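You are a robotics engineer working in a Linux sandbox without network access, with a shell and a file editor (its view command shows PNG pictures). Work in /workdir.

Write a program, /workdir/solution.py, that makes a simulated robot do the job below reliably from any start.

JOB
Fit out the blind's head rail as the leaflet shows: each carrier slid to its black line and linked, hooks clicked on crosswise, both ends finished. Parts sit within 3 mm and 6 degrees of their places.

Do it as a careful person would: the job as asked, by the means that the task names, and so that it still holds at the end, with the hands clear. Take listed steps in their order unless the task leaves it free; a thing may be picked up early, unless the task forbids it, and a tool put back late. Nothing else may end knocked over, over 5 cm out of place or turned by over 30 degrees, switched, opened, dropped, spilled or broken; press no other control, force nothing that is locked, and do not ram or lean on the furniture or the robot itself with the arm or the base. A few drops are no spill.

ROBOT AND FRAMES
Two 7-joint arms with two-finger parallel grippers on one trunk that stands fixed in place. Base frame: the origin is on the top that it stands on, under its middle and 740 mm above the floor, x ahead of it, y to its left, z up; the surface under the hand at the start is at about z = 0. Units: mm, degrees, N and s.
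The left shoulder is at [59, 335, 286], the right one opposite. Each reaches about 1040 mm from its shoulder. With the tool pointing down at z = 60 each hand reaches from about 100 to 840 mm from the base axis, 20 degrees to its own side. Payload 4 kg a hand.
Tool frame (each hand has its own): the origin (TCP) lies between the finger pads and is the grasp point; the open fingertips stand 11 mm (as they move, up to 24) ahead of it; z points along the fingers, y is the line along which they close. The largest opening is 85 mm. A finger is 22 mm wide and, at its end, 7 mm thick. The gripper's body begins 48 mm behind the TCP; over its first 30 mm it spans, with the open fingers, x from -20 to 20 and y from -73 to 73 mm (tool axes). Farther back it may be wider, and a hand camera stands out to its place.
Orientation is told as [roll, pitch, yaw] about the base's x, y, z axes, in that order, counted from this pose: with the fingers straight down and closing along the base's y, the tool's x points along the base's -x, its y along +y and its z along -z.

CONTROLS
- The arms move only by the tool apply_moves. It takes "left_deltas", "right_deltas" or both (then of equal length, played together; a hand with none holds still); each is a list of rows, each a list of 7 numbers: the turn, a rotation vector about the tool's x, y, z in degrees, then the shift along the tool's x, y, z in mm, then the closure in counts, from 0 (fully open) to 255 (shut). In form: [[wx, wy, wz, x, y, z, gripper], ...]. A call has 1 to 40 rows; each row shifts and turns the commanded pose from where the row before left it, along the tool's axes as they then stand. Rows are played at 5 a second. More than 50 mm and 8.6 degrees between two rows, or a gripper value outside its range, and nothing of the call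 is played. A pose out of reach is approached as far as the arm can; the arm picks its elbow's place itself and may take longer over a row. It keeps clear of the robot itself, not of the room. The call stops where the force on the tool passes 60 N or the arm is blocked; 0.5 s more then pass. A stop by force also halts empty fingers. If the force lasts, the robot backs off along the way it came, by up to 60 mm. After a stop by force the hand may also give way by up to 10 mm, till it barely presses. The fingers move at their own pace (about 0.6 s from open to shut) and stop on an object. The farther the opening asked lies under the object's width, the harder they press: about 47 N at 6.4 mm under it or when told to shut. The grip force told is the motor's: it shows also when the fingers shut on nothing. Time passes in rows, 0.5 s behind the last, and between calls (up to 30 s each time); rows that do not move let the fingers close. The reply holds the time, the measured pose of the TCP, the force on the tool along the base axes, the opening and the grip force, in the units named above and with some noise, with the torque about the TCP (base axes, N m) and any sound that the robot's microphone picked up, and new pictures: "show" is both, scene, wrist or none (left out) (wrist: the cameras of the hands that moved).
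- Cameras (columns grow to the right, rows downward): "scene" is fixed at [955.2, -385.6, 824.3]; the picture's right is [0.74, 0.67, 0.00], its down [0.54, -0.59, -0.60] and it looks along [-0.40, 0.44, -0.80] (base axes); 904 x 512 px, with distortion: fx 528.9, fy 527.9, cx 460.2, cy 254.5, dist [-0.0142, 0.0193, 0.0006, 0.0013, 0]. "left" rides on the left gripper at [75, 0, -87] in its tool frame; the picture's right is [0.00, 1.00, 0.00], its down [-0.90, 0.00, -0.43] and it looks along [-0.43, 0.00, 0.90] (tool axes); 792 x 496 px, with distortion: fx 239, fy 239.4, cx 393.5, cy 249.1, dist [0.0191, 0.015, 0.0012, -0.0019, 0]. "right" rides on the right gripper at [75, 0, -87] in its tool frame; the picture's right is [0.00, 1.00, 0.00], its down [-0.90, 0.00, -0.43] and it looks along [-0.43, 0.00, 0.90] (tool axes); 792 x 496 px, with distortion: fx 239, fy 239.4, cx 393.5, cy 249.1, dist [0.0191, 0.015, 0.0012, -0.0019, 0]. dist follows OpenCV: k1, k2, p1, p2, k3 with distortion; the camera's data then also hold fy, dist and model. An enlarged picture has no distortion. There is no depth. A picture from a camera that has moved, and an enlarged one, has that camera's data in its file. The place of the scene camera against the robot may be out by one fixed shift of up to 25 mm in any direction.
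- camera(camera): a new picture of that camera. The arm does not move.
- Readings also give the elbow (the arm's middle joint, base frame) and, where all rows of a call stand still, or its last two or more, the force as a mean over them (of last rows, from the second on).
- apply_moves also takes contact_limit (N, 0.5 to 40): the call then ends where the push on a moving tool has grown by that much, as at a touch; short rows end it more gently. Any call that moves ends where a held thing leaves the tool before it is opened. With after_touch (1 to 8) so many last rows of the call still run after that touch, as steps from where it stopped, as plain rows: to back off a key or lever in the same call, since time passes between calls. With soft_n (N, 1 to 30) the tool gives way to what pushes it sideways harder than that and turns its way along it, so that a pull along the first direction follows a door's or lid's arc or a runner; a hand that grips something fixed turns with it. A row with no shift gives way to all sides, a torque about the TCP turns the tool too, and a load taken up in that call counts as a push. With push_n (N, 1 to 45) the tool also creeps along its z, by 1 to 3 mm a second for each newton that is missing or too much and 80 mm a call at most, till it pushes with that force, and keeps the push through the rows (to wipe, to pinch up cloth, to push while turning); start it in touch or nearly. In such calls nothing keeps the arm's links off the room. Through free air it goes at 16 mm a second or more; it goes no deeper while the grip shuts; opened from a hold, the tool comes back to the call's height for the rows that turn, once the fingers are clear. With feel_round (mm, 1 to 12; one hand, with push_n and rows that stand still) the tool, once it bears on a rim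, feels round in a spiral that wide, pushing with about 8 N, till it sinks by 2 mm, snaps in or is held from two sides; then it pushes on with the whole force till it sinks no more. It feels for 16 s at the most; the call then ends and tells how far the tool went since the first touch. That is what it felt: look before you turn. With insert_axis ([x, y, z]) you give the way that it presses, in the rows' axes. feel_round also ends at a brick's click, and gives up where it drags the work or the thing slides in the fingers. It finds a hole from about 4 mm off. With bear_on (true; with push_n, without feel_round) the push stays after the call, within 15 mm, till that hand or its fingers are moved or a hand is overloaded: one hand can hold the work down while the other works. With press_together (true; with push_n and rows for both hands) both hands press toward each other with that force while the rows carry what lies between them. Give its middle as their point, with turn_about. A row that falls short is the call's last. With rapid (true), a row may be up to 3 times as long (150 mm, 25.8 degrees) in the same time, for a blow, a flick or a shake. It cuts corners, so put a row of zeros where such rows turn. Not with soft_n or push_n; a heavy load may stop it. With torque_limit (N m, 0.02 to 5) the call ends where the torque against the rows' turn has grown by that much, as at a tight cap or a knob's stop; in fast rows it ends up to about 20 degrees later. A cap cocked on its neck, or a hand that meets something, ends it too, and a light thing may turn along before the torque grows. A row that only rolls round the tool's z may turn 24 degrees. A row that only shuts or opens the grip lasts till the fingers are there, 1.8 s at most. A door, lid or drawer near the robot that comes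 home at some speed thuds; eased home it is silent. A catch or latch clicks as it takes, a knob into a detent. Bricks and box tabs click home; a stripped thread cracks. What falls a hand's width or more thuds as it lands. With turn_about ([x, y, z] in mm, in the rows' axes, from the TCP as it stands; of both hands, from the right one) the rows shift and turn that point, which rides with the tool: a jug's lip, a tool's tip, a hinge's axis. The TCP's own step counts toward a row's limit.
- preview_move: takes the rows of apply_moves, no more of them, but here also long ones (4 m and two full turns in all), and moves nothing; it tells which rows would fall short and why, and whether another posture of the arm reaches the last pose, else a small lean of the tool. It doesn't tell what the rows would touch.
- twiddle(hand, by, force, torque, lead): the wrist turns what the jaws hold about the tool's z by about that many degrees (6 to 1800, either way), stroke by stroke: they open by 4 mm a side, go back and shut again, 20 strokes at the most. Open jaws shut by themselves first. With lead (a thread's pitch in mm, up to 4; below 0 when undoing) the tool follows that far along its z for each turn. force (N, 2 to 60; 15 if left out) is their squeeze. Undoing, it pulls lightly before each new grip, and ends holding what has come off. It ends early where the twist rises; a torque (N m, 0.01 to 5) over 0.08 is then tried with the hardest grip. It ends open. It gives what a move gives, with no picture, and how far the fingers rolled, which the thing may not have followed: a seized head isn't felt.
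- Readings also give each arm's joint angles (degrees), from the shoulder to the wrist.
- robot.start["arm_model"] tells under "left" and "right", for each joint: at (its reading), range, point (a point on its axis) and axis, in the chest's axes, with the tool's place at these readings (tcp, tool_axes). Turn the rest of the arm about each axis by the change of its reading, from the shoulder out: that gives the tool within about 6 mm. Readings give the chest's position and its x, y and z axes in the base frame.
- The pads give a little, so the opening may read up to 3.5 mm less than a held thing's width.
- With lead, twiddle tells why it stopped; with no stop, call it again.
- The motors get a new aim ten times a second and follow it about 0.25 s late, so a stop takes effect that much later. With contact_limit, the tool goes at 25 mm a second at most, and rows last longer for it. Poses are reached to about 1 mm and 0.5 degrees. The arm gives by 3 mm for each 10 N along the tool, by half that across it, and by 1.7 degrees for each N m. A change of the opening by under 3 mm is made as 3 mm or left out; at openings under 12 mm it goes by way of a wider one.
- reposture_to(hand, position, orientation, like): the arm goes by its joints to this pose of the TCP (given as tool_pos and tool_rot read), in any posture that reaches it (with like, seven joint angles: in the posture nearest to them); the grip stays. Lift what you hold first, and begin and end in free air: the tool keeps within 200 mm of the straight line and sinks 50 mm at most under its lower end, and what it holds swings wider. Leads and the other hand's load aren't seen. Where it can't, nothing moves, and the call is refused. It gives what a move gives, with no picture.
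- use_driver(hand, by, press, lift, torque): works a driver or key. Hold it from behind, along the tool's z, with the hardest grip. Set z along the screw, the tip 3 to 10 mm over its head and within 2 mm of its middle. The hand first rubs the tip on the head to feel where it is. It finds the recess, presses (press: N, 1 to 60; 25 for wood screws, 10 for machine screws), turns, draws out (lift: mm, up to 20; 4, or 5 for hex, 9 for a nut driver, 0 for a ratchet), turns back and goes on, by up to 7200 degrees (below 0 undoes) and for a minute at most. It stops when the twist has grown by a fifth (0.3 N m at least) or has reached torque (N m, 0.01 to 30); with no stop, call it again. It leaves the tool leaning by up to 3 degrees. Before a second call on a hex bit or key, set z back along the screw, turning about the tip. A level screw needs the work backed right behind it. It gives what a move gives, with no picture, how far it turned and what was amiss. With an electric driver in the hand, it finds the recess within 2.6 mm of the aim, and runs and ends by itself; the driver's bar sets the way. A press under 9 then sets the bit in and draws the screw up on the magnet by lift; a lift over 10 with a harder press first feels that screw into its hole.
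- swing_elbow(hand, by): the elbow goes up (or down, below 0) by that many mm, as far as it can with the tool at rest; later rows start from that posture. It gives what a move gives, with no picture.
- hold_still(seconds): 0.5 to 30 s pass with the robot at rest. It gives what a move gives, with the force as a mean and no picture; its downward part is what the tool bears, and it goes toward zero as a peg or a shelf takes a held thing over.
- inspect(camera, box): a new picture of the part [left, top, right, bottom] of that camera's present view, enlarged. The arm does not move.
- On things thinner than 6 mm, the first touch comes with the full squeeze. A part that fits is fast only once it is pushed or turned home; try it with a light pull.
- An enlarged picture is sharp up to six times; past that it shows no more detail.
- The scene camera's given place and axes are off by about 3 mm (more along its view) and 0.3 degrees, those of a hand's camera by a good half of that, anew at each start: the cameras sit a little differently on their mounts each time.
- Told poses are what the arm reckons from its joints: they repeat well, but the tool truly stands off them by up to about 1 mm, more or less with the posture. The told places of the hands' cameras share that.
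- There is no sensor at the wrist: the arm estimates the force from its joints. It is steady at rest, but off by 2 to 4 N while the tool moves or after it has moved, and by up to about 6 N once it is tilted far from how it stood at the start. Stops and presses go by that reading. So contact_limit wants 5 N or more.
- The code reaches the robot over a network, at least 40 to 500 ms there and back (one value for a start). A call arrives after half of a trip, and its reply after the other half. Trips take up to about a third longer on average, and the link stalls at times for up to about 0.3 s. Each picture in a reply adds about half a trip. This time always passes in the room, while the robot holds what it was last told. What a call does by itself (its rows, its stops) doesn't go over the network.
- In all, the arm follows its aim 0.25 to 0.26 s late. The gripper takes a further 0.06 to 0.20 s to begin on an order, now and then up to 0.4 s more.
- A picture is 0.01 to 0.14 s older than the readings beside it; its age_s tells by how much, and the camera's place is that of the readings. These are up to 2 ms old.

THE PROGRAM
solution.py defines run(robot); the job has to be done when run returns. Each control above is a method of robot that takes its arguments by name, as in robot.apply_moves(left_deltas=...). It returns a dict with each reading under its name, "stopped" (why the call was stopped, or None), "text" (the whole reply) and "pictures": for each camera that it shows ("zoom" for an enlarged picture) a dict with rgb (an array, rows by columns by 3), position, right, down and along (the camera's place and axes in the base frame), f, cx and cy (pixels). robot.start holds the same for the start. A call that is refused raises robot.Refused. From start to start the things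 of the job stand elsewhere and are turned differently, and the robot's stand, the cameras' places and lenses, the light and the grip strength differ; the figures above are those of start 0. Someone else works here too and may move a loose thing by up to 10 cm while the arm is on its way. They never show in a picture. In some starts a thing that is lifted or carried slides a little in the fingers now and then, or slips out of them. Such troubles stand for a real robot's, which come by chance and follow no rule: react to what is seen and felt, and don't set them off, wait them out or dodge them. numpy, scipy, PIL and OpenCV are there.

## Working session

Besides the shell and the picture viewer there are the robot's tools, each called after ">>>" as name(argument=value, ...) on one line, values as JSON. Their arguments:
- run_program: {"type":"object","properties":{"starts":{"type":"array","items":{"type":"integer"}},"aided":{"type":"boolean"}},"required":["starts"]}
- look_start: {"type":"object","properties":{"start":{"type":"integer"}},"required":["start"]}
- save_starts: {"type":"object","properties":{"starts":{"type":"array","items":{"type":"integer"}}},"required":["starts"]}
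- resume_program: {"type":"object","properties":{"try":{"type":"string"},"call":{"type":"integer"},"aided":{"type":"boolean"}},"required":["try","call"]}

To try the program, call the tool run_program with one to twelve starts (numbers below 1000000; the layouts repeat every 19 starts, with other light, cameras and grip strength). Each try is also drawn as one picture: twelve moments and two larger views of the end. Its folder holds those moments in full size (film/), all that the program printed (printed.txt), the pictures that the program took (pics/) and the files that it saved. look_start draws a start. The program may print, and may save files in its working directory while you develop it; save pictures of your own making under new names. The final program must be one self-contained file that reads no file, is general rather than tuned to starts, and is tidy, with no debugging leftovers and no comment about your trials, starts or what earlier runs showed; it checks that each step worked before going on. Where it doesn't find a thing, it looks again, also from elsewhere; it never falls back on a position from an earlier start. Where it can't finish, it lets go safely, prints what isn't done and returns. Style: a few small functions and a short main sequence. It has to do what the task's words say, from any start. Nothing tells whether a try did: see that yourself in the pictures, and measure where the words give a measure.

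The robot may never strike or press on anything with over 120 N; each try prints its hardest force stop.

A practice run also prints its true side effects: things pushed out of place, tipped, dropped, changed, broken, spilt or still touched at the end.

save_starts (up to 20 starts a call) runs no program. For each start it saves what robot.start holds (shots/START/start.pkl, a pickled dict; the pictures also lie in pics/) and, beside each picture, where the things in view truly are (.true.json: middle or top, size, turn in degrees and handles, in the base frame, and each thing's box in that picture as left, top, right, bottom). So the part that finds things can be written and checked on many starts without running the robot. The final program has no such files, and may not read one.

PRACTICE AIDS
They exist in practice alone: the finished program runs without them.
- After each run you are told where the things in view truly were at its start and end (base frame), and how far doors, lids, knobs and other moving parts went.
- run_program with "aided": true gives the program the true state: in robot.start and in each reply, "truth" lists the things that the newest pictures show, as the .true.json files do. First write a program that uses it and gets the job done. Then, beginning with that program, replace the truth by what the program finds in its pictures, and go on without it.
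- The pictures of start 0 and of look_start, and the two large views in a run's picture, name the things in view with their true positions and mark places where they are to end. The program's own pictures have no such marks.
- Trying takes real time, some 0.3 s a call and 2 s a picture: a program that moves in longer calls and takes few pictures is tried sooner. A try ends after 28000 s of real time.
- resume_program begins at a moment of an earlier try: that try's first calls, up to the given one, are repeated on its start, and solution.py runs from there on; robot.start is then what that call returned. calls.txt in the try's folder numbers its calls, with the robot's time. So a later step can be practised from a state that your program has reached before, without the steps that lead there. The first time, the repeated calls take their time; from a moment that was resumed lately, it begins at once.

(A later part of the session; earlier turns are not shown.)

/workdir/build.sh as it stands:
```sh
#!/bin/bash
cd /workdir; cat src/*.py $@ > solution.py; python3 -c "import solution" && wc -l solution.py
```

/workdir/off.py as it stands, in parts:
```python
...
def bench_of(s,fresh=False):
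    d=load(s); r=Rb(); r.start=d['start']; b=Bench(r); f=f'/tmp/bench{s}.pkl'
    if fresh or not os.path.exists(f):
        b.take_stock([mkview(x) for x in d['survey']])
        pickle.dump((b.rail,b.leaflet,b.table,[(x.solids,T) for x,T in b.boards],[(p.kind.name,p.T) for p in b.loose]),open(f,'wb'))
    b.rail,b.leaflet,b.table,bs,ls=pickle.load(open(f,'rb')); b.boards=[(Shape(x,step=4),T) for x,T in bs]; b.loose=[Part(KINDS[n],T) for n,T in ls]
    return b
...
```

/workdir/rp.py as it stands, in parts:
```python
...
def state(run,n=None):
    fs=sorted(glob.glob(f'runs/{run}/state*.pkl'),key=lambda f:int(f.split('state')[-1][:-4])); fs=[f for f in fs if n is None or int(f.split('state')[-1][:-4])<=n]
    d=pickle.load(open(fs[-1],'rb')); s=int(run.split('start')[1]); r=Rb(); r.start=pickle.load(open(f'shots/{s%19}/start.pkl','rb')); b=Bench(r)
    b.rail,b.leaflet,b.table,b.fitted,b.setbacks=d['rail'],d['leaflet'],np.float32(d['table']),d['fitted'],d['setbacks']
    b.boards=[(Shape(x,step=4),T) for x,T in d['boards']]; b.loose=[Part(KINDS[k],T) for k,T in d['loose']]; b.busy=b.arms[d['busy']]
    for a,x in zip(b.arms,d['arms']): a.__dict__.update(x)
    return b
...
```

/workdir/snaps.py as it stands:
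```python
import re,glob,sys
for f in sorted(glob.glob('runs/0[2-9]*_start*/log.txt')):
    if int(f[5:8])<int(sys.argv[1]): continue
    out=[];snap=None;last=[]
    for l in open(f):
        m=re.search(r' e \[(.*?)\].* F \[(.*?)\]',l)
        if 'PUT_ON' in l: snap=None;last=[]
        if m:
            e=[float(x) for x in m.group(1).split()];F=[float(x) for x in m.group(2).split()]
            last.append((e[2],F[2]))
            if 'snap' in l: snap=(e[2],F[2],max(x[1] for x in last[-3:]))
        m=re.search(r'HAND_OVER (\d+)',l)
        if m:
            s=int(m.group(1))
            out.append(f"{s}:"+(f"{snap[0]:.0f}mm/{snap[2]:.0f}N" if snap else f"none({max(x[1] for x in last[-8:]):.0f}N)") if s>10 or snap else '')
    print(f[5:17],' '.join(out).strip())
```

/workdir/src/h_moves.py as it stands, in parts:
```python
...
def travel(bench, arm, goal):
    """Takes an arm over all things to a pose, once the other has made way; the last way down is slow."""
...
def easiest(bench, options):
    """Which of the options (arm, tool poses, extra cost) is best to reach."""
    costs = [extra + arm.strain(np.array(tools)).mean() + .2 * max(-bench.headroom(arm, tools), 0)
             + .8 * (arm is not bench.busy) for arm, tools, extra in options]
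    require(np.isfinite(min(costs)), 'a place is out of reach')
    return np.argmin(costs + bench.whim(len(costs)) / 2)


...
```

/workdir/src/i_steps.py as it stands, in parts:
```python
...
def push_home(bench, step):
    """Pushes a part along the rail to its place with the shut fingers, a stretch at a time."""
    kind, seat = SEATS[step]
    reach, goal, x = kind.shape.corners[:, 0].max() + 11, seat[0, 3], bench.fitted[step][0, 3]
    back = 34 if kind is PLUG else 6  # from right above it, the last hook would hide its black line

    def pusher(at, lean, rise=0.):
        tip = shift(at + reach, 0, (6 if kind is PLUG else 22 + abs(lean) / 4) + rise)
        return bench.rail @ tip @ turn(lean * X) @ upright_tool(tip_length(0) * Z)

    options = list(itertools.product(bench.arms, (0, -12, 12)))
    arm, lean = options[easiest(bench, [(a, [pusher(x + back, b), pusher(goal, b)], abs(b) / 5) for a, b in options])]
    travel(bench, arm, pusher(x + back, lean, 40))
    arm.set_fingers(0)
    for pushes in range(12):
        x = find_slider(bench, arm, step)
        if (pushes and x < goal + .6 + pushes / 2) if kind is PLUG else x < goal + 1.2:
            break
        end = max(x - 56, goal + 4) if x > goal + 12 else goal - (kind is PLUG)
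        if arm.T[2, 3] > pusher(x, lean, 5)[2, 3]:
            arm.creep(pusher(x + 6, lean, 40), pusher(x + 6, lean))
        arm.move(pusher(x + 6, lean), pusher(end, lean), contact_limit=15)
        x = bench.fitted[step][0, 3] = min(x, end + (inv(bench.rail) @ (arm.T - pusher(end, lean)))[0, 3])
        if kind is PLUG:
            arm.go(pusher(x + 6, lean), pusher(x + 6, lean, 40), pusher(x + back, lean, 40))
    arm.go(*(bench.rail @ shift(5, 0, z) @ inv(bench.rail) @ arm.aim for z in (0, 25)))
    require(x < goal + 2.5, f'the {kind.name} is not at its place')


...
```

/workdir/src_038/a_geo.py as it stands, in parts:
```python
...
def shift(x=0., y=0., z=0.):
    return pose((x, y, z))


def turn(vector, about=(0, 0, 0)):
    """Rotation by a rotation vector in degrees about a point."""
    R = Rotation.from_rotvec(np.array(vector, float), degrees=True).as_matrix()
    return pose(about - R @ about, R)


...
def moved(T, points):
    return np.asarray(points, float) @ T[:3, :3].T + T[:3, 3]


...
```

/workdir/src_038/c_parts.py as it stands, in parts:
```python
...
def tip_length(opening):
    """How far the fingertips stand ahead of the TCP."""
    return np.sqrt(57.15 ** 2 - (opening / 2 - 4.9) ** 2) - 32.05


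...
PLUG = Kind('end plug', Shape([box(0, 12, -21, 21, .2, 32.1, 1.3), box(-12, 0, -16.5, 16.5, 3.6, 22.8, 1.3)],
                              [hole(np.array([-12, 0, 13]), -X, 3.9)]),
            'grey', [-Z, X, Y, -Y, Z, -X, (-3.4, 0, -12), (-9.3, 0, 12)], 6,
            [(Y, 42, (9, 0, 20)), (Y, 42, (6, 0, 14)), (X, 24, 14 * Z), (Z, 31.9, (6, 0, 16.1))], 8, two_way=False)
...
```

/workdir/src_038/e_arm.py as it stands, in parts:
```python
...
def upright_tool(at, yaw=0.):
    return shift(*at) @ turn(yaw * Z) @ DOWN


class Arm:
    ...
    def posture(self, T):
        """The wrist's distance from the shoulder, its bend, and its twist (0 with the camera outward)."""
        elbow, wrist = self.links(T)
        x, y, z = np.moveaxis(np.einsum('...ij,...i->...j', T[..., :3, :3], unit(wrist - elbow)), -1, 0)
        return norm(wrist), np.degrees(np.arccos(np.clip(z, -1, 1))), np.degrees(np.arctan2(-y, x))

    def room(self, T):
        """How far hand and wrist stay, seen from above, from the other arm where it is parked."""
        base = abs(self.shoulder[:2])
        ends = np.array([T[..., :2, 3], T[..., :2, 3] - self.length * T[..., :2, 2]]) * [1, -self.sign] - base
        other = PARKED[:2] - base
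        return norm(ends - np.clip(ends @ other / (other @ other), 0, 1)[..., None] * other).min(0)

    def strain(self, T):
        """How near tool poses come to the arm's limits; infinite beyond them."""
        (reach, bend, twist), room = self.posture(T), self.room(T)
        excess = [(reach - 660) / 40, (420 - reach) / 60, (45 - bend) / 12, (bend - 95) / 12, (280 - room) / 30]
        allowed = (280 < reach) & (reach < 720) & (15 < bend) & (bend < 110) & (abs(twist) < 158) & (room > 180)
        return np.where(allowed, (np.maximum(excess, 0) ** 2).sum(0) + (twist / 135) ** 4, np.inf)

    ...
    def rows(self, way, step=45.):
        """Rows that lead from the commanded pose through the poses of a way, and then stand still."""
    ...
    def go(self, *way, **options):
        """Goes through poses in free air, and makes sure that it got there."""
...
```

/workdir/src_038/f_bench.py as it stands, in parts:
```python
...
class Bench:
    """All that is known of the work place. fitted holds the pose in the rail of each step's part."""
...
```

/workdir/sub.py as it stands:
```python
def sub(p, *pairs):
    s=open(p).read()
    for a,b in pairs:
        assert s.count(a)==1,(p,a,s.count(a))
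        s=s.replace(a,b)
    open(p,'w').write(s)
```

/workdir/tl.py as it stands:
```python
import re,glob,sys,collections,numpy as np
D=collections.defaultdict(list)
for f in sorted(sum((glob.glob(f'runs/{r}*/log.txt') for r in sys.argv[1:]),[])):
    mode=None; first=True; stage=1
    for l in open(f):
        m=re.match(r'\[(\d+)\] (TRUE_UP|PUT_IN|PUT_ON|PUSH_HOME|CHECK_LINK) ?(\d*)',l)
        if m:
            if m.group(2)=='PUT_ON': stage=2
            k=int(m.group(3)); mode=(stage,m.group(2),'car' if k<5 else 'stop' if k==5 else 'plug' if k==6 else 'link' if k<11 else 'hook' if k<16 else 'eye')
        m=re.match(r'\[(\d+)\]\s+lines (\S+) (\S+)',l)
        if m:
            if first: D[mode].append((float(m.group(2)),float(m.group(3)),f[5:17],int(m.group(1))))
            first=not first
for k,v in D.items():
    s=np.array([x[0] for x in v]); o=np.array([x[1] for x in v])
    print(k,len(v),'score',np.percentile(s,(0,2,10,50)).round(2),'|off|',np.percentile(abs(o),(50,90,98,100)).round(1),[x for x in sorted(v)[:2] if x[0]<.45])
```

>>> run_program(starts=[197,205,206,207,209,210])

```text
start 197: the program ran to its end; ended at 2347 s after 1098 calls; force stops 0; side effects: none; picture: runs/039_start197/film.png
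truly, at the start (base frame, mm): blind head rail middle [316.0, 24.0, 22.0], turned -134.0 degrees; slat carrier middle [567.0, 48.0, 33.0], turned -110.0 degrees; slat carrier middle [721.0, 209.0, 33.0], turned 150.0 degrees; slat carrier middle [580.0, 222.0, 25.0], turned 73.0 degrees; slat carrier middle [546.0, 168.0, 25.0], turned 114.0 degrees; slat carrier middle [577.0, -70.0, 29.0], turned -175.0 degrees; red end stop middle [634.0, 28.0, 26.0], turned -137.0 degrees; grey end plug middle [765.0, 97.0, 21.0], turned -81.0 degrees; blue spacer link middle [342.0, -216.0, 15.0], turned -26.0 degrees; blue spacer link middle [286.0, -287.0, 15.0], turned 113.0 degrees; blue spacer link middle [407.0, -185.0, 15.0], turned 135.0 degrees; blue spacer link middle [343.0, -332.0, 12.0], turned -153.0 degrees; black slat hook middle [245.0, -223.0, 25.0], turned 45.0 degrees; black slat hook middle [226.0, -169.0, 9.0], turned 28.0 degrees; black slat hook middle [258.0, -139.0, 12.0], turned 150.0 degrees; black slat hook middle [370.0, -124.0, 16.0], turned 147.0 degrees
truly, at the end (base frame, mm): blind head rail middle [318.0, 26.0, 22.0], turned -134.0 degrees; slat carrier middle [317.0, 26.0, 28.0], turned 47.0 degrees; slat carrier middle [205.0, -93.0, 28.0], turned -134.0 degrees; slat carrier middle [261.0, -33.0, 28.0], turned 47.0 degrees; slat carrier middle [428.0, 143.0, 28.0], turned -134.0 degrees; slat carrier middle [373.0, 84.0, 28.0], turned -134.0 degrees; red end stop middle [183.0, -116.0, 21.0], turned -134.0 degrees; grey end plug middle [169.0, -129.0, 16.0], turned -134.0 degrees; blue spacer link middle [289.0, -4.0, 46.0], turned -133.0 degrees; blue spacer link middle [234.0, -63.0, 46.0], turned 47.0 degrees; blue spacer link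 middle [345.0, 54.0, 46.0], turned 46.0 degrees; blue spacer link middle [400.0, 114.0, 46.0], turned -133.0 degrees; black slat hook middle [428.0, 143.0, 60.0], turned 47.0 degrees; black slat hook middle [261.0, -33.0, 60.0], turned -133.0 degrees; black slat hook middle [317.0, 26.0, 60.0], turned 46.0 degrees; black slat hook middle [205.0, -93.0, 60.0], turned 47.0 degrees
Part 1 (carrier): the carrier is not where it was.
Part 7 (end plug): a place is out of reach.
Part 7 (end plug): a place is out of reach.
Part 7 (end plug): a place is out of reach.
Part 7 (end plug): a place is out of reach.
Part 7 (end plug): a place is out of reach.
Part 11 (link): the link did not come between the fingers.
The head rail is fitted out.

start 205: the program ran to its end; ended at 2092 s after 1089 calls; force stops 0; side effects: none; picture: runs/039_start205/film.png
truly, at the start (base frame, mm): blind head rail middle [364.0, -68.0, 22.0], turned 88.0 degrees; slat carrier middle [450.0, 27.0, 33.0], turned 92.0 degrees; slat carrier middle [394.0, 210.0, 25.0], turned -18.0 degrees; slat carrier middle [565.0, 249.0, 33.0], turned 148.0 degrees; slat carrier middle [489.0, 259.0, 33.0], turned 158.0 degrees; slat carrier middle [603.0, 31.0, 33.0], turned -7.0 degrees; red end stop middle [579.0, -43.0, 7.0], turned 31.0 degrees; grey end plug middle [627.0, 160.0, 21.0], turned -51.0 degrees; blue spacer link middle [487.0, -253.0, 15.0], turned 83.0 degrees; blue spacer link middle [356.0, -325.0, 7.0], turned -20.0 degrees; blue spacer link middle [565.0, -230.0, 15.0], turned 180.0 degrees; blue spacer link middle [612.0, -185.0, 15.0], turned 24.0 degrees; black slat hook middle [403.0, -270.0, 8.0], turned -166.0 degrees; black slat hook middle [455.0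, -392.0, 15.0], turned 75.0 degrees; black slat hook middle [347.0, -403.0, 8.0], turned -169.0 degrees; black slat hook middle [447.0, -55.0, 8.0], turned 120.0 degrees
truly, at the end (base frame, mm): blind head rail middle [362.0, -78.0, 22.0], turned 89.0 degrees; slat carrier middle [361.0, -156.0, 28.0], turned -91.0 degrees; slat carrier middle [359.0, -237.0, 28.0], turned -91.0 degrees; slat carrier middle [363.0, -75.0, 28.0], turned 89.0 degrees; slat carrier middle [365.0, 6.0, 28.0], turned 88.0 degrees; slat carrier middle [366.0, 86.0, 28.0], turned -92.0 degrees; red end stop middle [367.0, 118.0, 21.0], turned -91.0 degrees; grey end plug middle [367.0, 137.0, 16.0], turned 89.0 degrees; blue spacer link middle [364.0, -36.0, 46.0], turned 89.0 degrees; blue spacer link middle [365.0, 46.0, 46.0], turned 89.0 degrees; blue spacer link middle [360.0, -197.0, 46.0], turned -91.0 degrees; blue spacer link middle [362.0, -115.0, 46.0], turned 89.0 degrees; black slat hook middle [361.0, -156.0, 60.0], turned -91.0 degrees; black slat hook middle [359.0, -237.0, 60.0], turned -92.0 degrees; black slat hook middle [366.0, 86.0, 60.0], turned -91.0 degrees; black slat hook middle [363.0, -75.0, 60.0], turned 89.0 degrees
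The head rail is fitted out.

start 206: the program ran to its end; ended at 1804 s after 955 calls; force stops 0; side effects: none; picture: runs/039_start206/film.png
truly, at the start (base frame, mm): blind head rail middle [419.0, -62.0, 22.0], turned 90.0 degrees; slat carrier middle [584.0, -40.0, 29.0], turned 125.0 degrees; slat carrier middle [496.0, 45.0, 33.0], turned -68.0 degrees; slat carrier middle [576.0, 165.0, 33.0], turned -128.0 degrees; slat carrier middle [473.0, 239.0, 28.0], turned 179.0 degrees; slat carrier middle [679.0, 24.0, 30.0], turned 149.0 degrees; red end stop middle [661.0, 119.0, 26.0], turned 108.0 degrees; grey end plug middle [656.0, 180.0, 24.0], turned 163.0 degrees; blue spacer link middle [615.0, -350.0, 15.0], turned 180.0 degrees; blue spacer link middle [615.0, -290.0, 15.0], turned 180.0 degrees; blue spacer link middle [615.0, -230.0, 15.0], turned 180.0 degrees; blue spacer link middle [645.0, -106.0, 13.0], turned 148.0 degrees; black slat hook middle [408.0, -306.0, 9.0], turned 22.0 degrees; black slat hook middle [471.0, -402.0, 8.0], turned -65.0 degrees; black slat hook middle [503.0, -317.0, 16.0], turned -72.0 degrees; black slat hook middle [541.0, -229.0, 16.0], turned -2.0 degrees
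truly, at the end (base frame, mm): blind head rail middle [419.0, -65.0, 22.0], turned 90.0 degrees; slat carrier middle [419.0, -225.0, 28.0], turned 90.0 degrees; slat carrier middle [419.0, -142.0, 28.0], turned 89.0 degrees; slat carrier middle [420.0, 18.0, 28.0], turned 89.0 degrees; slat carrier middle [420.0, -63.0, 28.0], turned 89.0 degrees; slat carrier middle [420.0, 99.0, 28.0], turned 90.0 degrees; red end stop middle [421.0, 131.0, 21.0], turned -90.0 degrees; grey end plug middle [421.0, 150.0, 16.0], turned 90.0 degrees; blue spacer link middle [420.0, -103.0, 46.0], turned -91.0 degrees; blue spacer link middle [420.0, 59.0, 46.0], turned -92.0 degrees; blue spacer link middle [420.0, -23.0, 46.0], turned -90.0 degrees; blue spacer link middle [419.0, -185.0, 46.0], turned 90.0 degrees; black slat hook middle [420.0, 99.0, 60.0], turned -90.0 degrees; black slat hook middle [420.0, -63.0, 60.0], turned 90.0 degrees; black slat hook middle [419.0, -225.0, 60.0], turned 89.0 degrees; black slat hook middle [419.0, -142.0, 60.0], turned -91.0 degrees
Part 3 (carrier): the carrier did not come between the fingers.
Part 6 (end stop): the left hand lost its part.
The head rail is fitted out.

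start 207: the program ran to its end; ended at 2192 s after 1215 calls; force stops 0; side effects: none; picture: runs/039_start207/film.png
truly, at the start (base frame, mm): blind head rail middle [367.0, -133.0, 22.0], turned 90.0 degrees; slat carrier middle [488.0, -30.0, 33.0], turned 90.0 degrees; slat carrier middle [434.0, 29.0, 30.0], turned 12.0 degrees; slat carrier middle [550.0, 116.0, 33.0], turned 146.0 degrees; slat carrier middle [509.0, 26.0, 33.0], turned 158.0 degrees; slat carrier middle [634.0, -74.0, 28.0], turned 4.0 degrees; red end stop middle [536.0, -49.0, 26.0], turned 34.0 degrees; grey end plug middle [637.0, 140.0, 12.0], turned 45.0 degrees; blue spacer link middle [557.0, -386.0, 15.0], turned -46.0 degrees; blue spacer link middle [562.0, -322.0, 15.0], turned 5.0 degrees; blue spacer link middle [565.0, -280.0, 15.0], turned 180.0 degrees; blue spacer link middle [583.0, -217.0, 15.0], turned 79.0 degrees; black slat hook middle [357.0, -444.0, 8.0], turned -68.0 degrees; black slat hook middle [426.0, -309.0, 8.0], turned 90.0 degrees; black slat hook middle [449.0, -440.0, 15.0], turned -176.0 degrees; black slat hook middle [487.0, -224.0, 16.0], turned -7.0 degrees
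truly, at the end (base frame, mm): blind head rail middle [366.0, -135.0, 22.0], turned 90.0 degrees; slat carrier middle [367.0, -294.0, 28.0], turned -90.0 degrees; slat carrier middle [365.0, -51.0, 28.0], turned -90.0 degrees; slat carrier middle [367.0, -213.0, 28.0], turned 90.0 degrees; slat carrier middle [366.0, -133.0, 28.0], turned 90.0 degrees; slat carrier middle [365.0, 30.0, 28.0], turned -90.0 degrees; red end stop middle [365.0, 61.0, 21.0], turned -90.0 degrees; grey end plug middle [365.0, 80.0, 16.0], turned 90.0 degrees; blue spacer link middle [366.0, -92.0, 46.0], turned 91.0 degrees; blue spacer link middle [366.0, -173.0, 46.0], turned 90.0 degrees; blue spacer link middle [367.0, -254.0, 46.0], turned 91.0 degrees; blue spacer link middle [365.0, -11.0, 46.0], turned 89.0 degrees; black slat hook middle [366.0, -133.0, 60.0], turned 90.0 degrees; black slat hook middle [365.0, 30.0, 60.0], turned -90.0 degrees; black slat hook middle [365.0, -51.0, 60.0], turned 91.0 degrees; black slat hook middle [367.0, -294.0, 60.0], turned 90.0 degrees
Part 7 (end plug): the part is not upright.
Part 17 (wand eye): the wand eye is not where it was.
The head rail is fitted out.

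start 209: the program ran to its end; ended at 1715 s after 991 calls; force stops 0; side effects: none; picture: runs/039_start209/film.png
truly, at the start (base frame, mm): blind head rail middle [423.0, 82.0, 22.0], turned -89.0 degrees; slat carrier middle [507.0, 131.0, 33.0], turned -160.0 degrees; slat carrier middle [594.0, 252.0, 33.0], turned -179.0 degrees; slat carrier middle [570.0, 180.0, 33.0], turned 73.0 degrees; slat carrier middle [454.0, 343.0, 25.0], turned -139.0 degrees; slat carrier middle [622.0, 120.0, 33.0], turned 90.0 degrees; red end stop middle [691.0, 203.0, 7.0], turned 84.0 degrees; grey end plug middle [678.0, 108.0, 21.0], turned 99.0 degrees; blue spacer link middle [538.0, -244.0, 15.0], turned 100.0 degrees; blue spacer link middle [595.0, -218.0, 15.0], turned 148.0 degrees; blue spacer link middle [615.0, -130.0, 15.0], turned 180.0 degrees; blue spacer link middle [648.0, -6.0, 13.0], turned -81.0 degrees; black slat hook middle [578.0, -331.0, 17.0], turned -95.0 degrees; black slat hook middle [475.0, -240.0, 8.0], turned 72.0 degrees; black slat hook middle [573.0, -75.0, 16.0], turned 106.0 degrees; black slat hook middle [557.0, 5.0, 9.0], turned -173.0 degrees
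truly, at the end (base frame, mm): blind head rail middle [424.0, 91.0, 22.0], turned -89.0 degrees; slat carrier middle [420.0, 251.0, 28.0], turned -89.0 degrees; slat carrier middle [422.0, 170.0, 28.0], turned -89.0 degrees; slat carrier middle [426.0, 8.0, 28.0], turned 91.0 degrees; slat carrier middle [428.0, -73.0, 28.0], turned -88.0 degrees; slat carrier middle [424.0, 89.0, 28.0], turned -89.0 degrees; red end stop middle [429.0, -105.0, 21.0], turned -89.0 degrees; grey end plug middle [428.0, -124.0, 16.0], turned -89.0 degrees; blue spacer link middle [423.0, 128.0, 46.0], turned 92.0 degrees; blue spacer link middle [421.0, 211.0, 46.0], turned -89.0 degrees; blue spacer link middle [428.0, -34.0, 46.0], turned -89.0 degrees; blue spacer link middle [426.0, 49.0, 46.0], turned -89.0 degrees; black slat hook middle [420.0, 251.0, 60.0], turned -89.0 degrees; black slat hook middle [428.0, -73.0, 60.0], turned 91.0 degrees; black slat hook middle [422.0, 170.0, 60.0], turned 91.0 degrees; black slat hook middle [426.0, 8.0, 60.0], turned -89.0 degrees
The head rail is fitted out.

start 210: the program ran to its end; ended at 1983 s after 1141 calls; force stops 0; side effects: none; picture: runs/039_start210/film.png
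truly, at the start (base frame, mm): blind head rail middle [420.0, 30.0, 22.0], turned 90.0 degrees; slat carrier middle [681.0, 92.0, 30.0], turned 64.0 degrees; slat carrier middle [615.0, 245.0, 33.0], turned -38.0 degrees; slat carrier middle [510.0, 336.0, 33.0], turned -171.0 degrees; slat carrier middle [478.0, 165.0, 29.0], turned -139.0 degrees; slat carrier middle [673.0, 315.0, 33.0], turned 172.0 degrees; red end stop middle [559.0, 132.0, 26.0], turned -108.0 degrees; grey end plug middle [611.0, 114.0, 24.0], turned -6.0 degrees; blue spacer link middle [579.0, -244.0, 15.0], turned -78.0 degrees; blue spacer link middle [615.0, -300.0, 15.0], turned -90.0 degrees; blue spacer link middle [585.0, -108.0, 15.0], turned -107.0 degrees; blue spacer link middle [669.0, -198.0, 14.0], turned -167.0 degrees; black slat hook middle [532.0, -161.0, 16.0], turned 118.0 degrees; black slat hook middle [479.0, -207.0, 8.0], turned 52.0 degrees; black slat hook middle [394.0, -234.0, 8.0], turned 98.0 degrees; black slat hook middle [493.0, -110.0, 13.0], turned 119.0 degrees
truly, at the end (base frame, mm): blind head rail middle [420.0, 28.0, 22.0], turned 90.0 degrees; slat carrier middle [420.0, 192.0, 28.0], turned 90.0 degrees; slat carrier middle [420.0, -52.0, 28.0], turned -90.0 degrees; slat carrier middle [420.0, 29.0, 28.0], turned 90.0 degrees; slat carrier middle [420.0, 111.0, 28.0], turned -90.0 degrees; slat carrier middle [419.0, -132.0, 28.0], turned 90.0 degrees; red end stop middle [420.0, 224.0, 21.0], turned -90.0 degrees; grey end plug middle [420.0, 243.0, 16.0], turned 90.0 degrees; blue spacer link middle [420.0, -11.0, 46.0], turned 91.0 degrees; blue spacer link middle [420.0, 71.0, 46.0], turned -91.0 degrees; blue spacer link middle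 [419.0, -92.0, 46.0], turned -91.0 degrees; blue spacer link middle [420.0, 151.0, 46.0], turned -90.0 degrees; black slat hook middle [420.0, 29.0, 60.0], turned 90.0 degrees; black slat hook middle [420.0, 111.0, 60.0], turned 90.0 degrees; black slat hook middle [420.0, -52.0, 60.0], turned 90.0 degrees; black slat hook middle [419.0, -132.0, 60.0], turned -90.0 degrees
Part 13 (hook): the right hand lost its part.
Part 17 (wand eye): the left hand lost its part.
The head rail is fitted out.
```

```bash
cd /workdir && grep -n -E "TROUBLE|PUT_IN 6|PUSH_HOME 6|TRUE_UP 6|stock" runs/039_start197/log.txt | cut -c1-150; python3 tl.py 039 | cut -c1-200; python3 snaps.py 039
```

```text
29:[34] stock [463.9 180.7] [('ca', 578, -67, 29), ('ca', 548, 168, 28), ('ca', 722, 207, 36), ('ca', 583, 221, 27), ('ca', 568, 50, 33), ('st', 635, 
39:[42] TROUBLE put_in the carrier is not where it was
60:[68] stock [464.  180.7] [('ca', 723, 208, 35), ('ca', 578, -67, 29), ('ca', 548, 170, 25), ('ca', 583, 221, 27), ('ca', 568, 50, 32), ('st', 636, 
520:[338] PUT_IN 6
582:[387] PUSH_HOME 6
583:[387] TROUBLE put_in a place is out of reach
604:[413] stock [465.3 182. ] [('li', 343, -330, 12), ('li', 407, -183, 16), ('li', 342, -214, 16), ('li', 287, -283, 16), ('ey', 683, 63, 13), ('ho',
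605:[413] PUT_IN 6
606:[413] PUSH_HOME 6
607:[413] TROUBLE put_in a place is out of reach
630:[441] stock [465.5 182.4] [('li', 344, -329, 13), ('li', 343, -213, 16), ('li', 287, -283, 16), ('li', 408, -183, 15), ('ey', 683, 62, 13), ('ho',
631:[441] PUT_IN 6
632:[441] PUSH_HOME 6
633:[441] TROUBLE put_in a place is out of reach
656:[469] stock [465.7 182.5] [('li', 344, -330, 12), ('li', 408, -183, 14), ('li', 343, -214, 14), ('li', 287, -285, 14), ('ey', 683, 63, 14), ('ho',
657:[469] PUT_IN 6
658:[469] PUSH_HOME 6
659:[469] TROUBLE put_in a place is out of reach
682:[497] stock [465.6 182.2] [('li', 344, -330, 12), ('li', 408, -183, 14), ('li', 287, -285, 13), ('li', 343, -214, 14), ('ey', 683, 62, 15), ('ho',
683:[497] PUT_IN 6
684:[497] PUSH_HOME 6
685:[497] TROUBLE put_in a place is out of reach
708:[525] stock [465.7 182.3] [('li', 343, -330, 12), ('li', 407, -184, 14), ('li', 342, -214, 15), ('li', 287, -284, 14), ('ey', 683, 60, 18), ('ho',
709:[525] PUT_IN 6
710:[525] PUSH_HOME 6
914:[663] TROUBLE put_on the link did not come between the fingers
935:[689] stock [466.  182.7] [('li', 357, -248, 14), ('ey', 683, 63, 14), ('ho', 259, -136, 11), ('ho', 246, -221, 24), ('ho', 371, -122, 15), ('ho',
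1358:[1033] TRUE_UP 6
1359:[1033] PUSH_HOME 6
(1, 'PUT_IN', 'car') 120 score [0.56 0.61 0.66 0.74] |off| [0.2 0.7 2.  2.6] []
(1, 'PUSH_HOME', 'car') 174 score [0.55 0.63 0.7  0.74] |off| [0.1 0.4 0.8 1.5] []
(1, 'PUT_IN', 'stop') 24 score [0.64 0.65 0.72 0.75] |off| [0.2 0.4 0.6 0.6] []
(1, 'PUSH_HOME', 'stop') 6 score [0.68 0.68 0.68 0.74] |off| [0.1 0.2 0.2 0.2] []
(1, 'PUT_IN', 'plug') 20 score [0.61 0.61 0.65 0.74] |off| [0.2 0.8 1.4 1.6] []
(1, 'PUSH_HOME', 'plug') 12 score [0.71 0.71 0.71 0.74] |off| [0.4 0.9 1.1 1.1] []
(1, 'TRUE_UP', 'stop') 6 score [0.68 0.68 0.68 0.71] |off| [0.2 0.5 0.6 0.6] []
(1, 'TRUE_UP', 'car') 30 score [0.67 0.69 0.72 0.74] |off| [0.2 0.9 1.1 1.2] []
(2, 'PUT_ON', 'link') 24 score [0.58 0.58 0.65 0.74] |off| [0.2 0.8 1.2 1.2] []
(2, 'CHECK_LINK', 'link') 24 score [0.58 0.66 0.77 0.81] |off| [0.1 0.3 0.3 0.3] []
(2, 'PUT_ON', 'hook') 43 score [0.58 0.58 0.58 0.65] |off| [0.2 0.5 1.3 1.3] []
(2, 'PUT_ON', 'eye') 7 score [0.55 0.55 0.56 0.61] |off| [0.3 0.7 1.  1.1] []
(2, 'PUSH_HOME', 'plug') 20 score [0.47 0.49 0.56 0.6 ] |off| [0.4 1.  1.2 1.2] []
(2, 'TRUE_UP', 'stop') 10 score [0.62 0.63 0.67 0.7 ] |off| [0.4 0.6 0.7 0.7] []
(2, 'TRUE_UP', 'car') 53 score [0.58 0.58 0.58 0.59] |off| [0.1 0.3 1.1 1.4] []
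(2, 'TRUE_UP', 'link') 46 score [0.6  0.64 0.69 0.72] |off| [0.1 0.4 0.7 0.7] []
039_start197 11:13mm/28N 12:13mm/31N 13:13mm/27N 14:16mm/32N 15:16mm/30N 16:12mm/18N
039_start205 11:15mm/21N 12:24mm/37N 13:13mm/25N 14:14mm/27N 15:13mm/24N 16:7mm/21N
039_start206 11:13mm/28N 12:10mm/24N 13:13mm/28N 14:16mm/26N 15:22mm/36N 16:10mm/23N
039_start207 11:16mm/22N 12:22mm/33N 13:19mm/29N 14:16mm/32N 15:16mm/28N 16:8mm/20N
039_start209 11:26mm/32N 12:9mm/21N 13:19mm/30N 14:16mm/30N 15:16mm/32N 16:6mm/18N
039_start210 11:15mm/23N 12:19mm/34N 13:16mm/27N 14:19mm/28N 15:13mm/21N 16:14mm/22N
```

```bash
cd /workdir && cat > t28.py <<'E'
from rp import *
def pusher(rail,kind,at,lean,rise=0.):
    reach=kind.shape.corners[:,0].max()+11
    tip = shift(at + reach, 0, (6 if kind is PLUG else 22 + abs(lean) / 4) + rise)
    return rail @ tip @ turn(lean * X) @ upright_tool(tip_length(0) * Z)
b=state('039_start197',413)
for a in b.arms:
  print(a.side,a.shoulder)
  for lean in (0,-12,12):
    for back,rise in ((0,0),(6,40),(20,40),(34,0),(34,40)):
        T=pusher(b.rail,PLUG,431+back,lean,rise); print('  ',lean,back,rise,np.round(a.posture(T)),a.room(T).round(),np.round(a.strain(T),1))
print()
for s in range(57,76):
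    b=bench_of(s); row=[]
    for back,rise in ((0,0),(34,0),(34,40)):
        c=[(float(a.strain(pusher(b.rail,PLUG,431+back,lean,rise))),a.side[0],lean,*np.round(a.posture(pusher(b.rail,PLUG,431+back,lean,rise))).astype(int).tolist(),int(a.room(pusher(b.rail,PLUG,431+back,lean,rise)))) for a in b.arms for lean in (0,-12,12)]
        m=min(c); row.append((round(m[0],1),*m[1:]))
    print(s%19,moved(b.rail,[430,0,0])[:2].round(),*row)
E
python3 t28.py
```

```text
left [ 60.9 335.3 285.8]
   0 0 0 [ 493.   39. -126.] 210.0 6.5
   0 6 40 [ 503.   44. -126.] 204.0 7.2
   0 20 40 [ 511.   45. -127.] 191.0 9.6
   0 34 0 [ 514.   41. -129.] 178.0 inf
   0 34 40 [ 519.   46. -129.] 178.0 inf
   -12 0 0 [ 550.   56. -117.] 200.0 7.7
   -12 6 40 [ 558.   61. -118.] 194.0 8.9
   -12 20 40 [ 566.   62. -119.] 180.0 inf
   -12 34 0 [ 569.   58. -120.] 166.0 inf
   -12 34 40 [ 573.   63. -120.] 166.0 inf
   12 0 0 [ 438.   23. -149.] 211.0 10.2
   12 6 40 [ 448.   29. -145.] 206.0 9.3
   12 20 40 [ 457.   30. -146.] 193.0 11.4
   12 34 0 [ 461.   26. -151.] 180.0 inf
   12 34 40 [ 467.   32. -147.] 180.0 inf
right [  56.4 -334.   285.8]
   0 0 0 [218.   1.  16.] 490.0 inf
   0 6 40 [226.  14.  17.] 493.0 inf
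   0 20 40 [214.  12.  18.] 502.0 inf
   0 34 0 [ 186.    5. -160.] 510.0 inf
   0 34 40 [202.  11.  20.] 510.0 inf
   -12 0 0 [ 207.   12. -102.] 494.0 inf
   -12 6 40 [215.  16. -50.] 498.0 inf
   -12 20 40 [202.  15. -55.] 506.0 inf
   -12 34 0 [ 175.   15. -132.] 514.0 inf
   -12 34 40 [189.  14. -62.] 514.0 inf
   12 0 0 [245.  15.  76.] 435.0 inf
   12 6 40 [251.  24.  58.] 439.0 inf
   12 20 40 [240.  23.  60.] 448.0 inf
   12 34 0 [217.  12.  92.] 458.0 inf
   12 34 40 [229.  22.  63.] 458.0 inf

0 [ 428. -132.] (0.1, 'r', -12, 477, 47, -73, 617) (0.1, 'r', -12, 466, 46, -77, 645) (0.1, 'r', -12, 471, 51, -76, 645)
1 [418. 243.] (0.2, 'l', 12, 436, 42, 83, 703) (0.2, 'l', 12, 432, 42, 86, 733) (0.2, 'l', 12, 438, 48, 86, 733)
2 [442. 215.] (0.1, 'l', 12, 466, 46, 82, 693) (0.2, 'l', 12, 461, 45, 85, 721) (0.2, 'l', 12, 467, 51, 85, 721)
3 [370. 296.] (1.1, 'l', 12, 386, 36, 88, 727) (1.1, 'l', 12, 386, 36, 92, 758) (0.5, 'l', 12, 393, 43, 92, 758)
4 [372. 248.] (0.9, 'l', 12, 391, 37, 84, 685) (1.0, 'l', 12, 388, 36, 88, 716) (0.4, 'l', 12, 394, 43, 88, 716)
5 [369. 194.] (0.7, 'l', 12, 399, 37, 78, 636) (0.9, 'l', 12, 390, 36, 81, 666) (0.3, 'l', 12, 397, 43, 81, 666)
6 [362. 337.] (1.5, 'l', 12, 376, 35, 93, 761) (1.4, 'l', 12, 380, 35, 96, 792) (0.6, 'l', 12, 387, 42, 97, 792)
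7 [ 166. -133.] (7.1, 'l', 0, 496, 39, -126, 205) (inf, 'l', -12, 572, 59, -120, 162) (inf, 'l', -12, 576, 63, -121, 162)
8 [420. 344.] (0.3, 'l', 12, 434, 42, 93, 793) (0.3, 'l', 12, 438, 42, 97, 823) (0.3, 'l', 12, 444, 48, 97, 823)
9 [ 361. -298.] (1.8, 'r', -12, 369, 34, -88, 722) (1.8, 'r', -12, 369, 34, -92, 752) (0.9, 'r', -12, 377, 41, -92, 752)
10 [425. 248.] (0.2, 'l', 12, 444, 43, 85, 711) (0.2, 'l', 12, 442, 43, 89, 741) (0.2, 'l', 12, 448, 49, 89, 741)
11 [ 418. -270.] (0.2, 'r', -12, 436, 42, -86, 727) (0.3, 'r', -12, 434, 42, -90, 756) (0.2, 'r', -12, 440, 48, -90, 756)
12 [374. 203.] (0.6, 'l', 12, 403, 38, 80, 646) (0.7, 'l', 12, 396, 37, 83, 676) (0.2, 'l', 12, 403, 44, 83, 676)
13 [420. 244.] (0.2, 'l', 12, 439, 43, 83, 705) (0.2, 'l', 12, 435, 42, 87, 734) (0.2, 'l', 12, 441, 48, 86, 734)
14 [425. 229.] (0.2, 'l', 12, 446, 43, 82, 695) (0.2, 'l', 12, 441, 43, 86, 724) (0.2, 'l', 12, 447, 49, 85, 724)
15 [369. 147.] (0.3, 'l', 12, 415, 39, 74, 595) (0.5, 'l', 12, 404, 38, 77, 624) (0.1, 'l', 12, 410, 44, 76, 624)
16 [420. 152.] (0.1, 'l', 12, 459, 45, 75, 627) (0.1, 'l', 12, 449, 44, 78, 655) (0.1, 'l', 12, 455, 49, 77, 655)
17 [366.  82.] (0.1, 'l', 12, 439, 41, 66, 537) (0.3, 'l', 12, 423, 40, 70, 565) (0.1, 'l', 12, 429, 46, 68, 565)
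18 [356. 190.] (1.1, 'l', 12, 385, 35, 76, 624) (1.5, 'l', 12, 375, 34, 80, 654) (0.6, 'l', 12, 382, 41, 79, 654)
```

```bash
cd /workdir && cat > /tmp/e.py <<'E'
import sys; sys.path.insert(0,'/workdir')
from sub import sub
sub('src/i_steps.py',
 ('''    back = 34 if kind is PLUG else 6  # from right above it, the last hook would hide its black line
''',''),
 ('''    options = list(itertools.product(bench.arms, (0, -12, 12)))
    arm, lean = options[easiest(bench, [(a, [pusher(x + back, b), pusher(goal, b)], abs(b) / 5) for a, b in options])]
''','''    backs = (34, 20, 6) if kind is PLUG else (6,)  # seen from right above, the last hook hides its black line
    options = list(itertools.product(bench.arms, (0, -12, 12), backs))
    arm, lean, back = options[easiest(bench, [(a, [pusher(x + c, b), pusher(goal, b)], abs(b) / 5 - c / 7)
                                              for a, b, c in options])]
'''))
E
python3 /tmp/e.py && cat > /tmp/probe.py <<'E'


def run(robot):
    bench = Bench(robot)
    left = bench.arms[0]
    rail = shift(316, 24) @ turn(-134 * Z) @ shift(-215)
    at = lambda x, z: rail @ shift(x, 0, z) @ upright_tool(tip_length(0) * Z)
    travel(bench, left, at(460, 300))
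    left.go(at(460, 100))
    for z in (100, 46):
        for x in range(470, 560, 15):
            goal = at(x, z)
            reply = robot.preview_move(left_deltas=left.rows([goal]))
            print(z, x, round(float(left.room(goal))), reply['text'][:170].replace('\n', ' '))
E
./build.sh /tmp/probe.py
```

```text
1438 solution.py
```

>>> run_program(starts=[197])

```text
start 197: the program ran to its end; ended at 31 s after 19 calls; force stops 0; side effects: none; picture: runs/040_start197/film.png
truly, at the start (base frame, mm): blind head rail middle [316.0, 24.0, 22.0], turned -134.0 degrees; slat carrier middle [567.0, 48.0, 33.0], turned -110.0 degrees; slat carrier middle [721.0, 209.0, 33.0], turned 150.0 degrees; slat carrier middle [580.0, 222.0, 25.0], turned 73.0 degrees; slat carrier middle [546.0, 168.0, 25.0], turned 114.0 degrees; slat carrier middle [577.0, -70.0, 29.0], turned -175.0 degrees; red end stop middle [634.0, 28.0, 26.0], turned -137.0 degrees; grey end plug middle [765.0, 97.0, 21.0], turned -81.0 degrees; blue spacer link middle [342.0, -216.0, 15.0], turned -26.0 degrees; blue spacer link middle [286.0, -287.0, 15.0], turned 113.0 degrees; blue spacer link middle [407.0, -185.0, 15.0], turned 135.0 degrees; blue spacer link middle [343.0, -332.0, 12.0], turned -153.0 degrees; black slat hook middle [245.0, -223.0, 25.0], turned 45.0 degrees; black slat hook middle [226.0, -169.0, 9.0], turned 28.0 degrees; black slat hook middle [258.0, -139.0, 12.0], turned 150.0 degrees; black slat hook middle [370.0, -124.0, 16.0], turned 147.0 degrees
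truly, at the end (base frame, mm): blind head rail middle [316.0, 24.0, 22.0], turned -134.0 degrees; slat carrier middle [567.0, 48.0, 33.0], turned -110.0 degrees; slat carrier middle [721.0, 209.0, 33.0], turned 150.0 degrees; slat carrier middle [580.0, 222.0, 25.0], turned 73.0 degrees; slat carrier middle [546.0, 168.0, 25.0], turned 114.0 degrees; slat carrier middle [577.0, -70.0, 29.0], turned -175.0 degrees; red end stop middle [634.0, 28.0, 26.0], turned -137.0 degrees; grey end plug middle [765.0, 97.0, 21.0], turned -81.0 degrees; blue spacer link middle [342.0, -216.0, 15.0], turned -26.0 degrees; blue spacer link middle [286.0, -287.0, 15.0], turned 113.0 degrees; blue spacer link middle [407.0, -185.0, 15.0], turned 135.0 degrees; blue spacer link middle [343.0, -332.0, 12.0], turned -153.0 degrees; black slat hook middle [245.0, -223.0, 25.0], turned 45.0 degrees; black slat hook middle [226.0, -169.0, 9.0], turned 28.0 degrees; black slat hook middle [258.0, -139.0, 12.0], turned 150.0 degrees; black slat hook middle [370.0, -124.0, 16.0], turned 147.0 degrees
100 470 192 every row is in reach
100 485 178 every row is in reach
100 500 165 every row is in reach
100 515 151 every row is in reach
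100 530 138 every row is in reach
100 545 125 every row is in reach
46 470 192 every row is in reach
46 485 178 every row is in reach
46 500 165 every row is in reach
46 515 151 every row is in reach
46 530 138 every row is in reach
46 545 125 every row is in reach
```

```bash
cd /workdir && sed -i 's/(room > 180)/(room > 165)/' src/e_arm.py && python3 lg.py 038_start206 780 792 | cut -c1-170; echo; grep -n "TROUBLE" runs/039*/log.txt | grep -v "out of reach" | cut -c1-130
```

```text
[780] r [447.4 -323.1 119.7] e [0.4 -0.7 -0.3] 0.3 F [0.5 -2.9 2.5] w 85.1 p [472 60 -36] 
[782] r [351.5 -268.2 120.1] e [-0.3 -0.8 0.1] 0.3 F [0.9 -2.2 0.6] w 85.1 p [402 55 -25] 
[783] r [352.4 -267.5 119.8] e [0.6 -0.1 -0.2] 0.2 F [0.2 -1.6 0.1] w 85.1 p [403 55 -25] 
[784] seen hook 0.62 [395.1 -303.2 10.1] was [395.5 -301.6 11.1] tilt 103 low 0.0 
[784] plan hook [395.1 -303.2 10.1] right cost 10.5 w 27 tilt 23 -> [590 -304.4 21.7] 19 crowd 0.0 0.9s 
[785] fingers 36.0 36.0 [0.7 -2 -0.3] 
[786] r [399.4 -320.9 112] e [0.8 -0.2 0] 0.3 F [-3 0 1.9] w 36.0 p [461 63 -35] 
[787] r [399.3 -320.7 112.2] e [0.7 0 0.2] 0.4 F [-3.1 0 1.9] w 36.0 p [461 63 -35] 
[788] r [398.7 -320.9 60.7] e [0.1 -0.2 -0.4] 0.4 F [0.6 -1.1 1] w 36.0 p [451 55 -37] 
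[789] r [388.6 -313.5 33.3] e [-0.2 0.3 -0.3] 0.4 F [-1.4 -4.1 2.6] w 36.0 p [437 50 -39] 
[790] HALT apply_moves stopped in row 1 (right hand): the force on the tool passed its limit at 60 N (the readings are from after the stop); the comma
[790] fingers 0 26.5 [-1.4 -4.3 2.7] 
[792] fingers 10 10.1 [-2 0.2 1] 
[792] TROUBLE put_on the right hand lost its part 
[792] MAKE_SAFE 
[792] SURVEY 

runs/039_start197/log.txt:39:[42] TROUBLE put_in the carrier is not where it was
runs/039_start197/log.txt:914:[663] TROUBLE put_on the link did not come between the fingers
runs/039_start206/log.txt:230:[152] TROUBLE put_in the carrier did not come between the fingers
runs/039_start206/log.txt:504:[339] TROUBLE put_in the left hand lost its part
runs/039_start207/log.txt:595:[399] TROUBLE put_in the part is not upright
runs/039_start207/log.txt:1360:[1013] TROUBLE put_on the wand eye is not where it was
runs/039_start210/log.txt:923:[626] TROUBLE put_on the right hand lost its part
runs/039_start210/log.txt:1288:[943] TROUBLE put_on the left hand lost its part
```

```bash
cd /workdir && awk 'length>120{print FILENAME": "FNR}' src/*.py; ./build.sh dbg.py; rm -f log.txt
```

```text
1522 solution.py
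```

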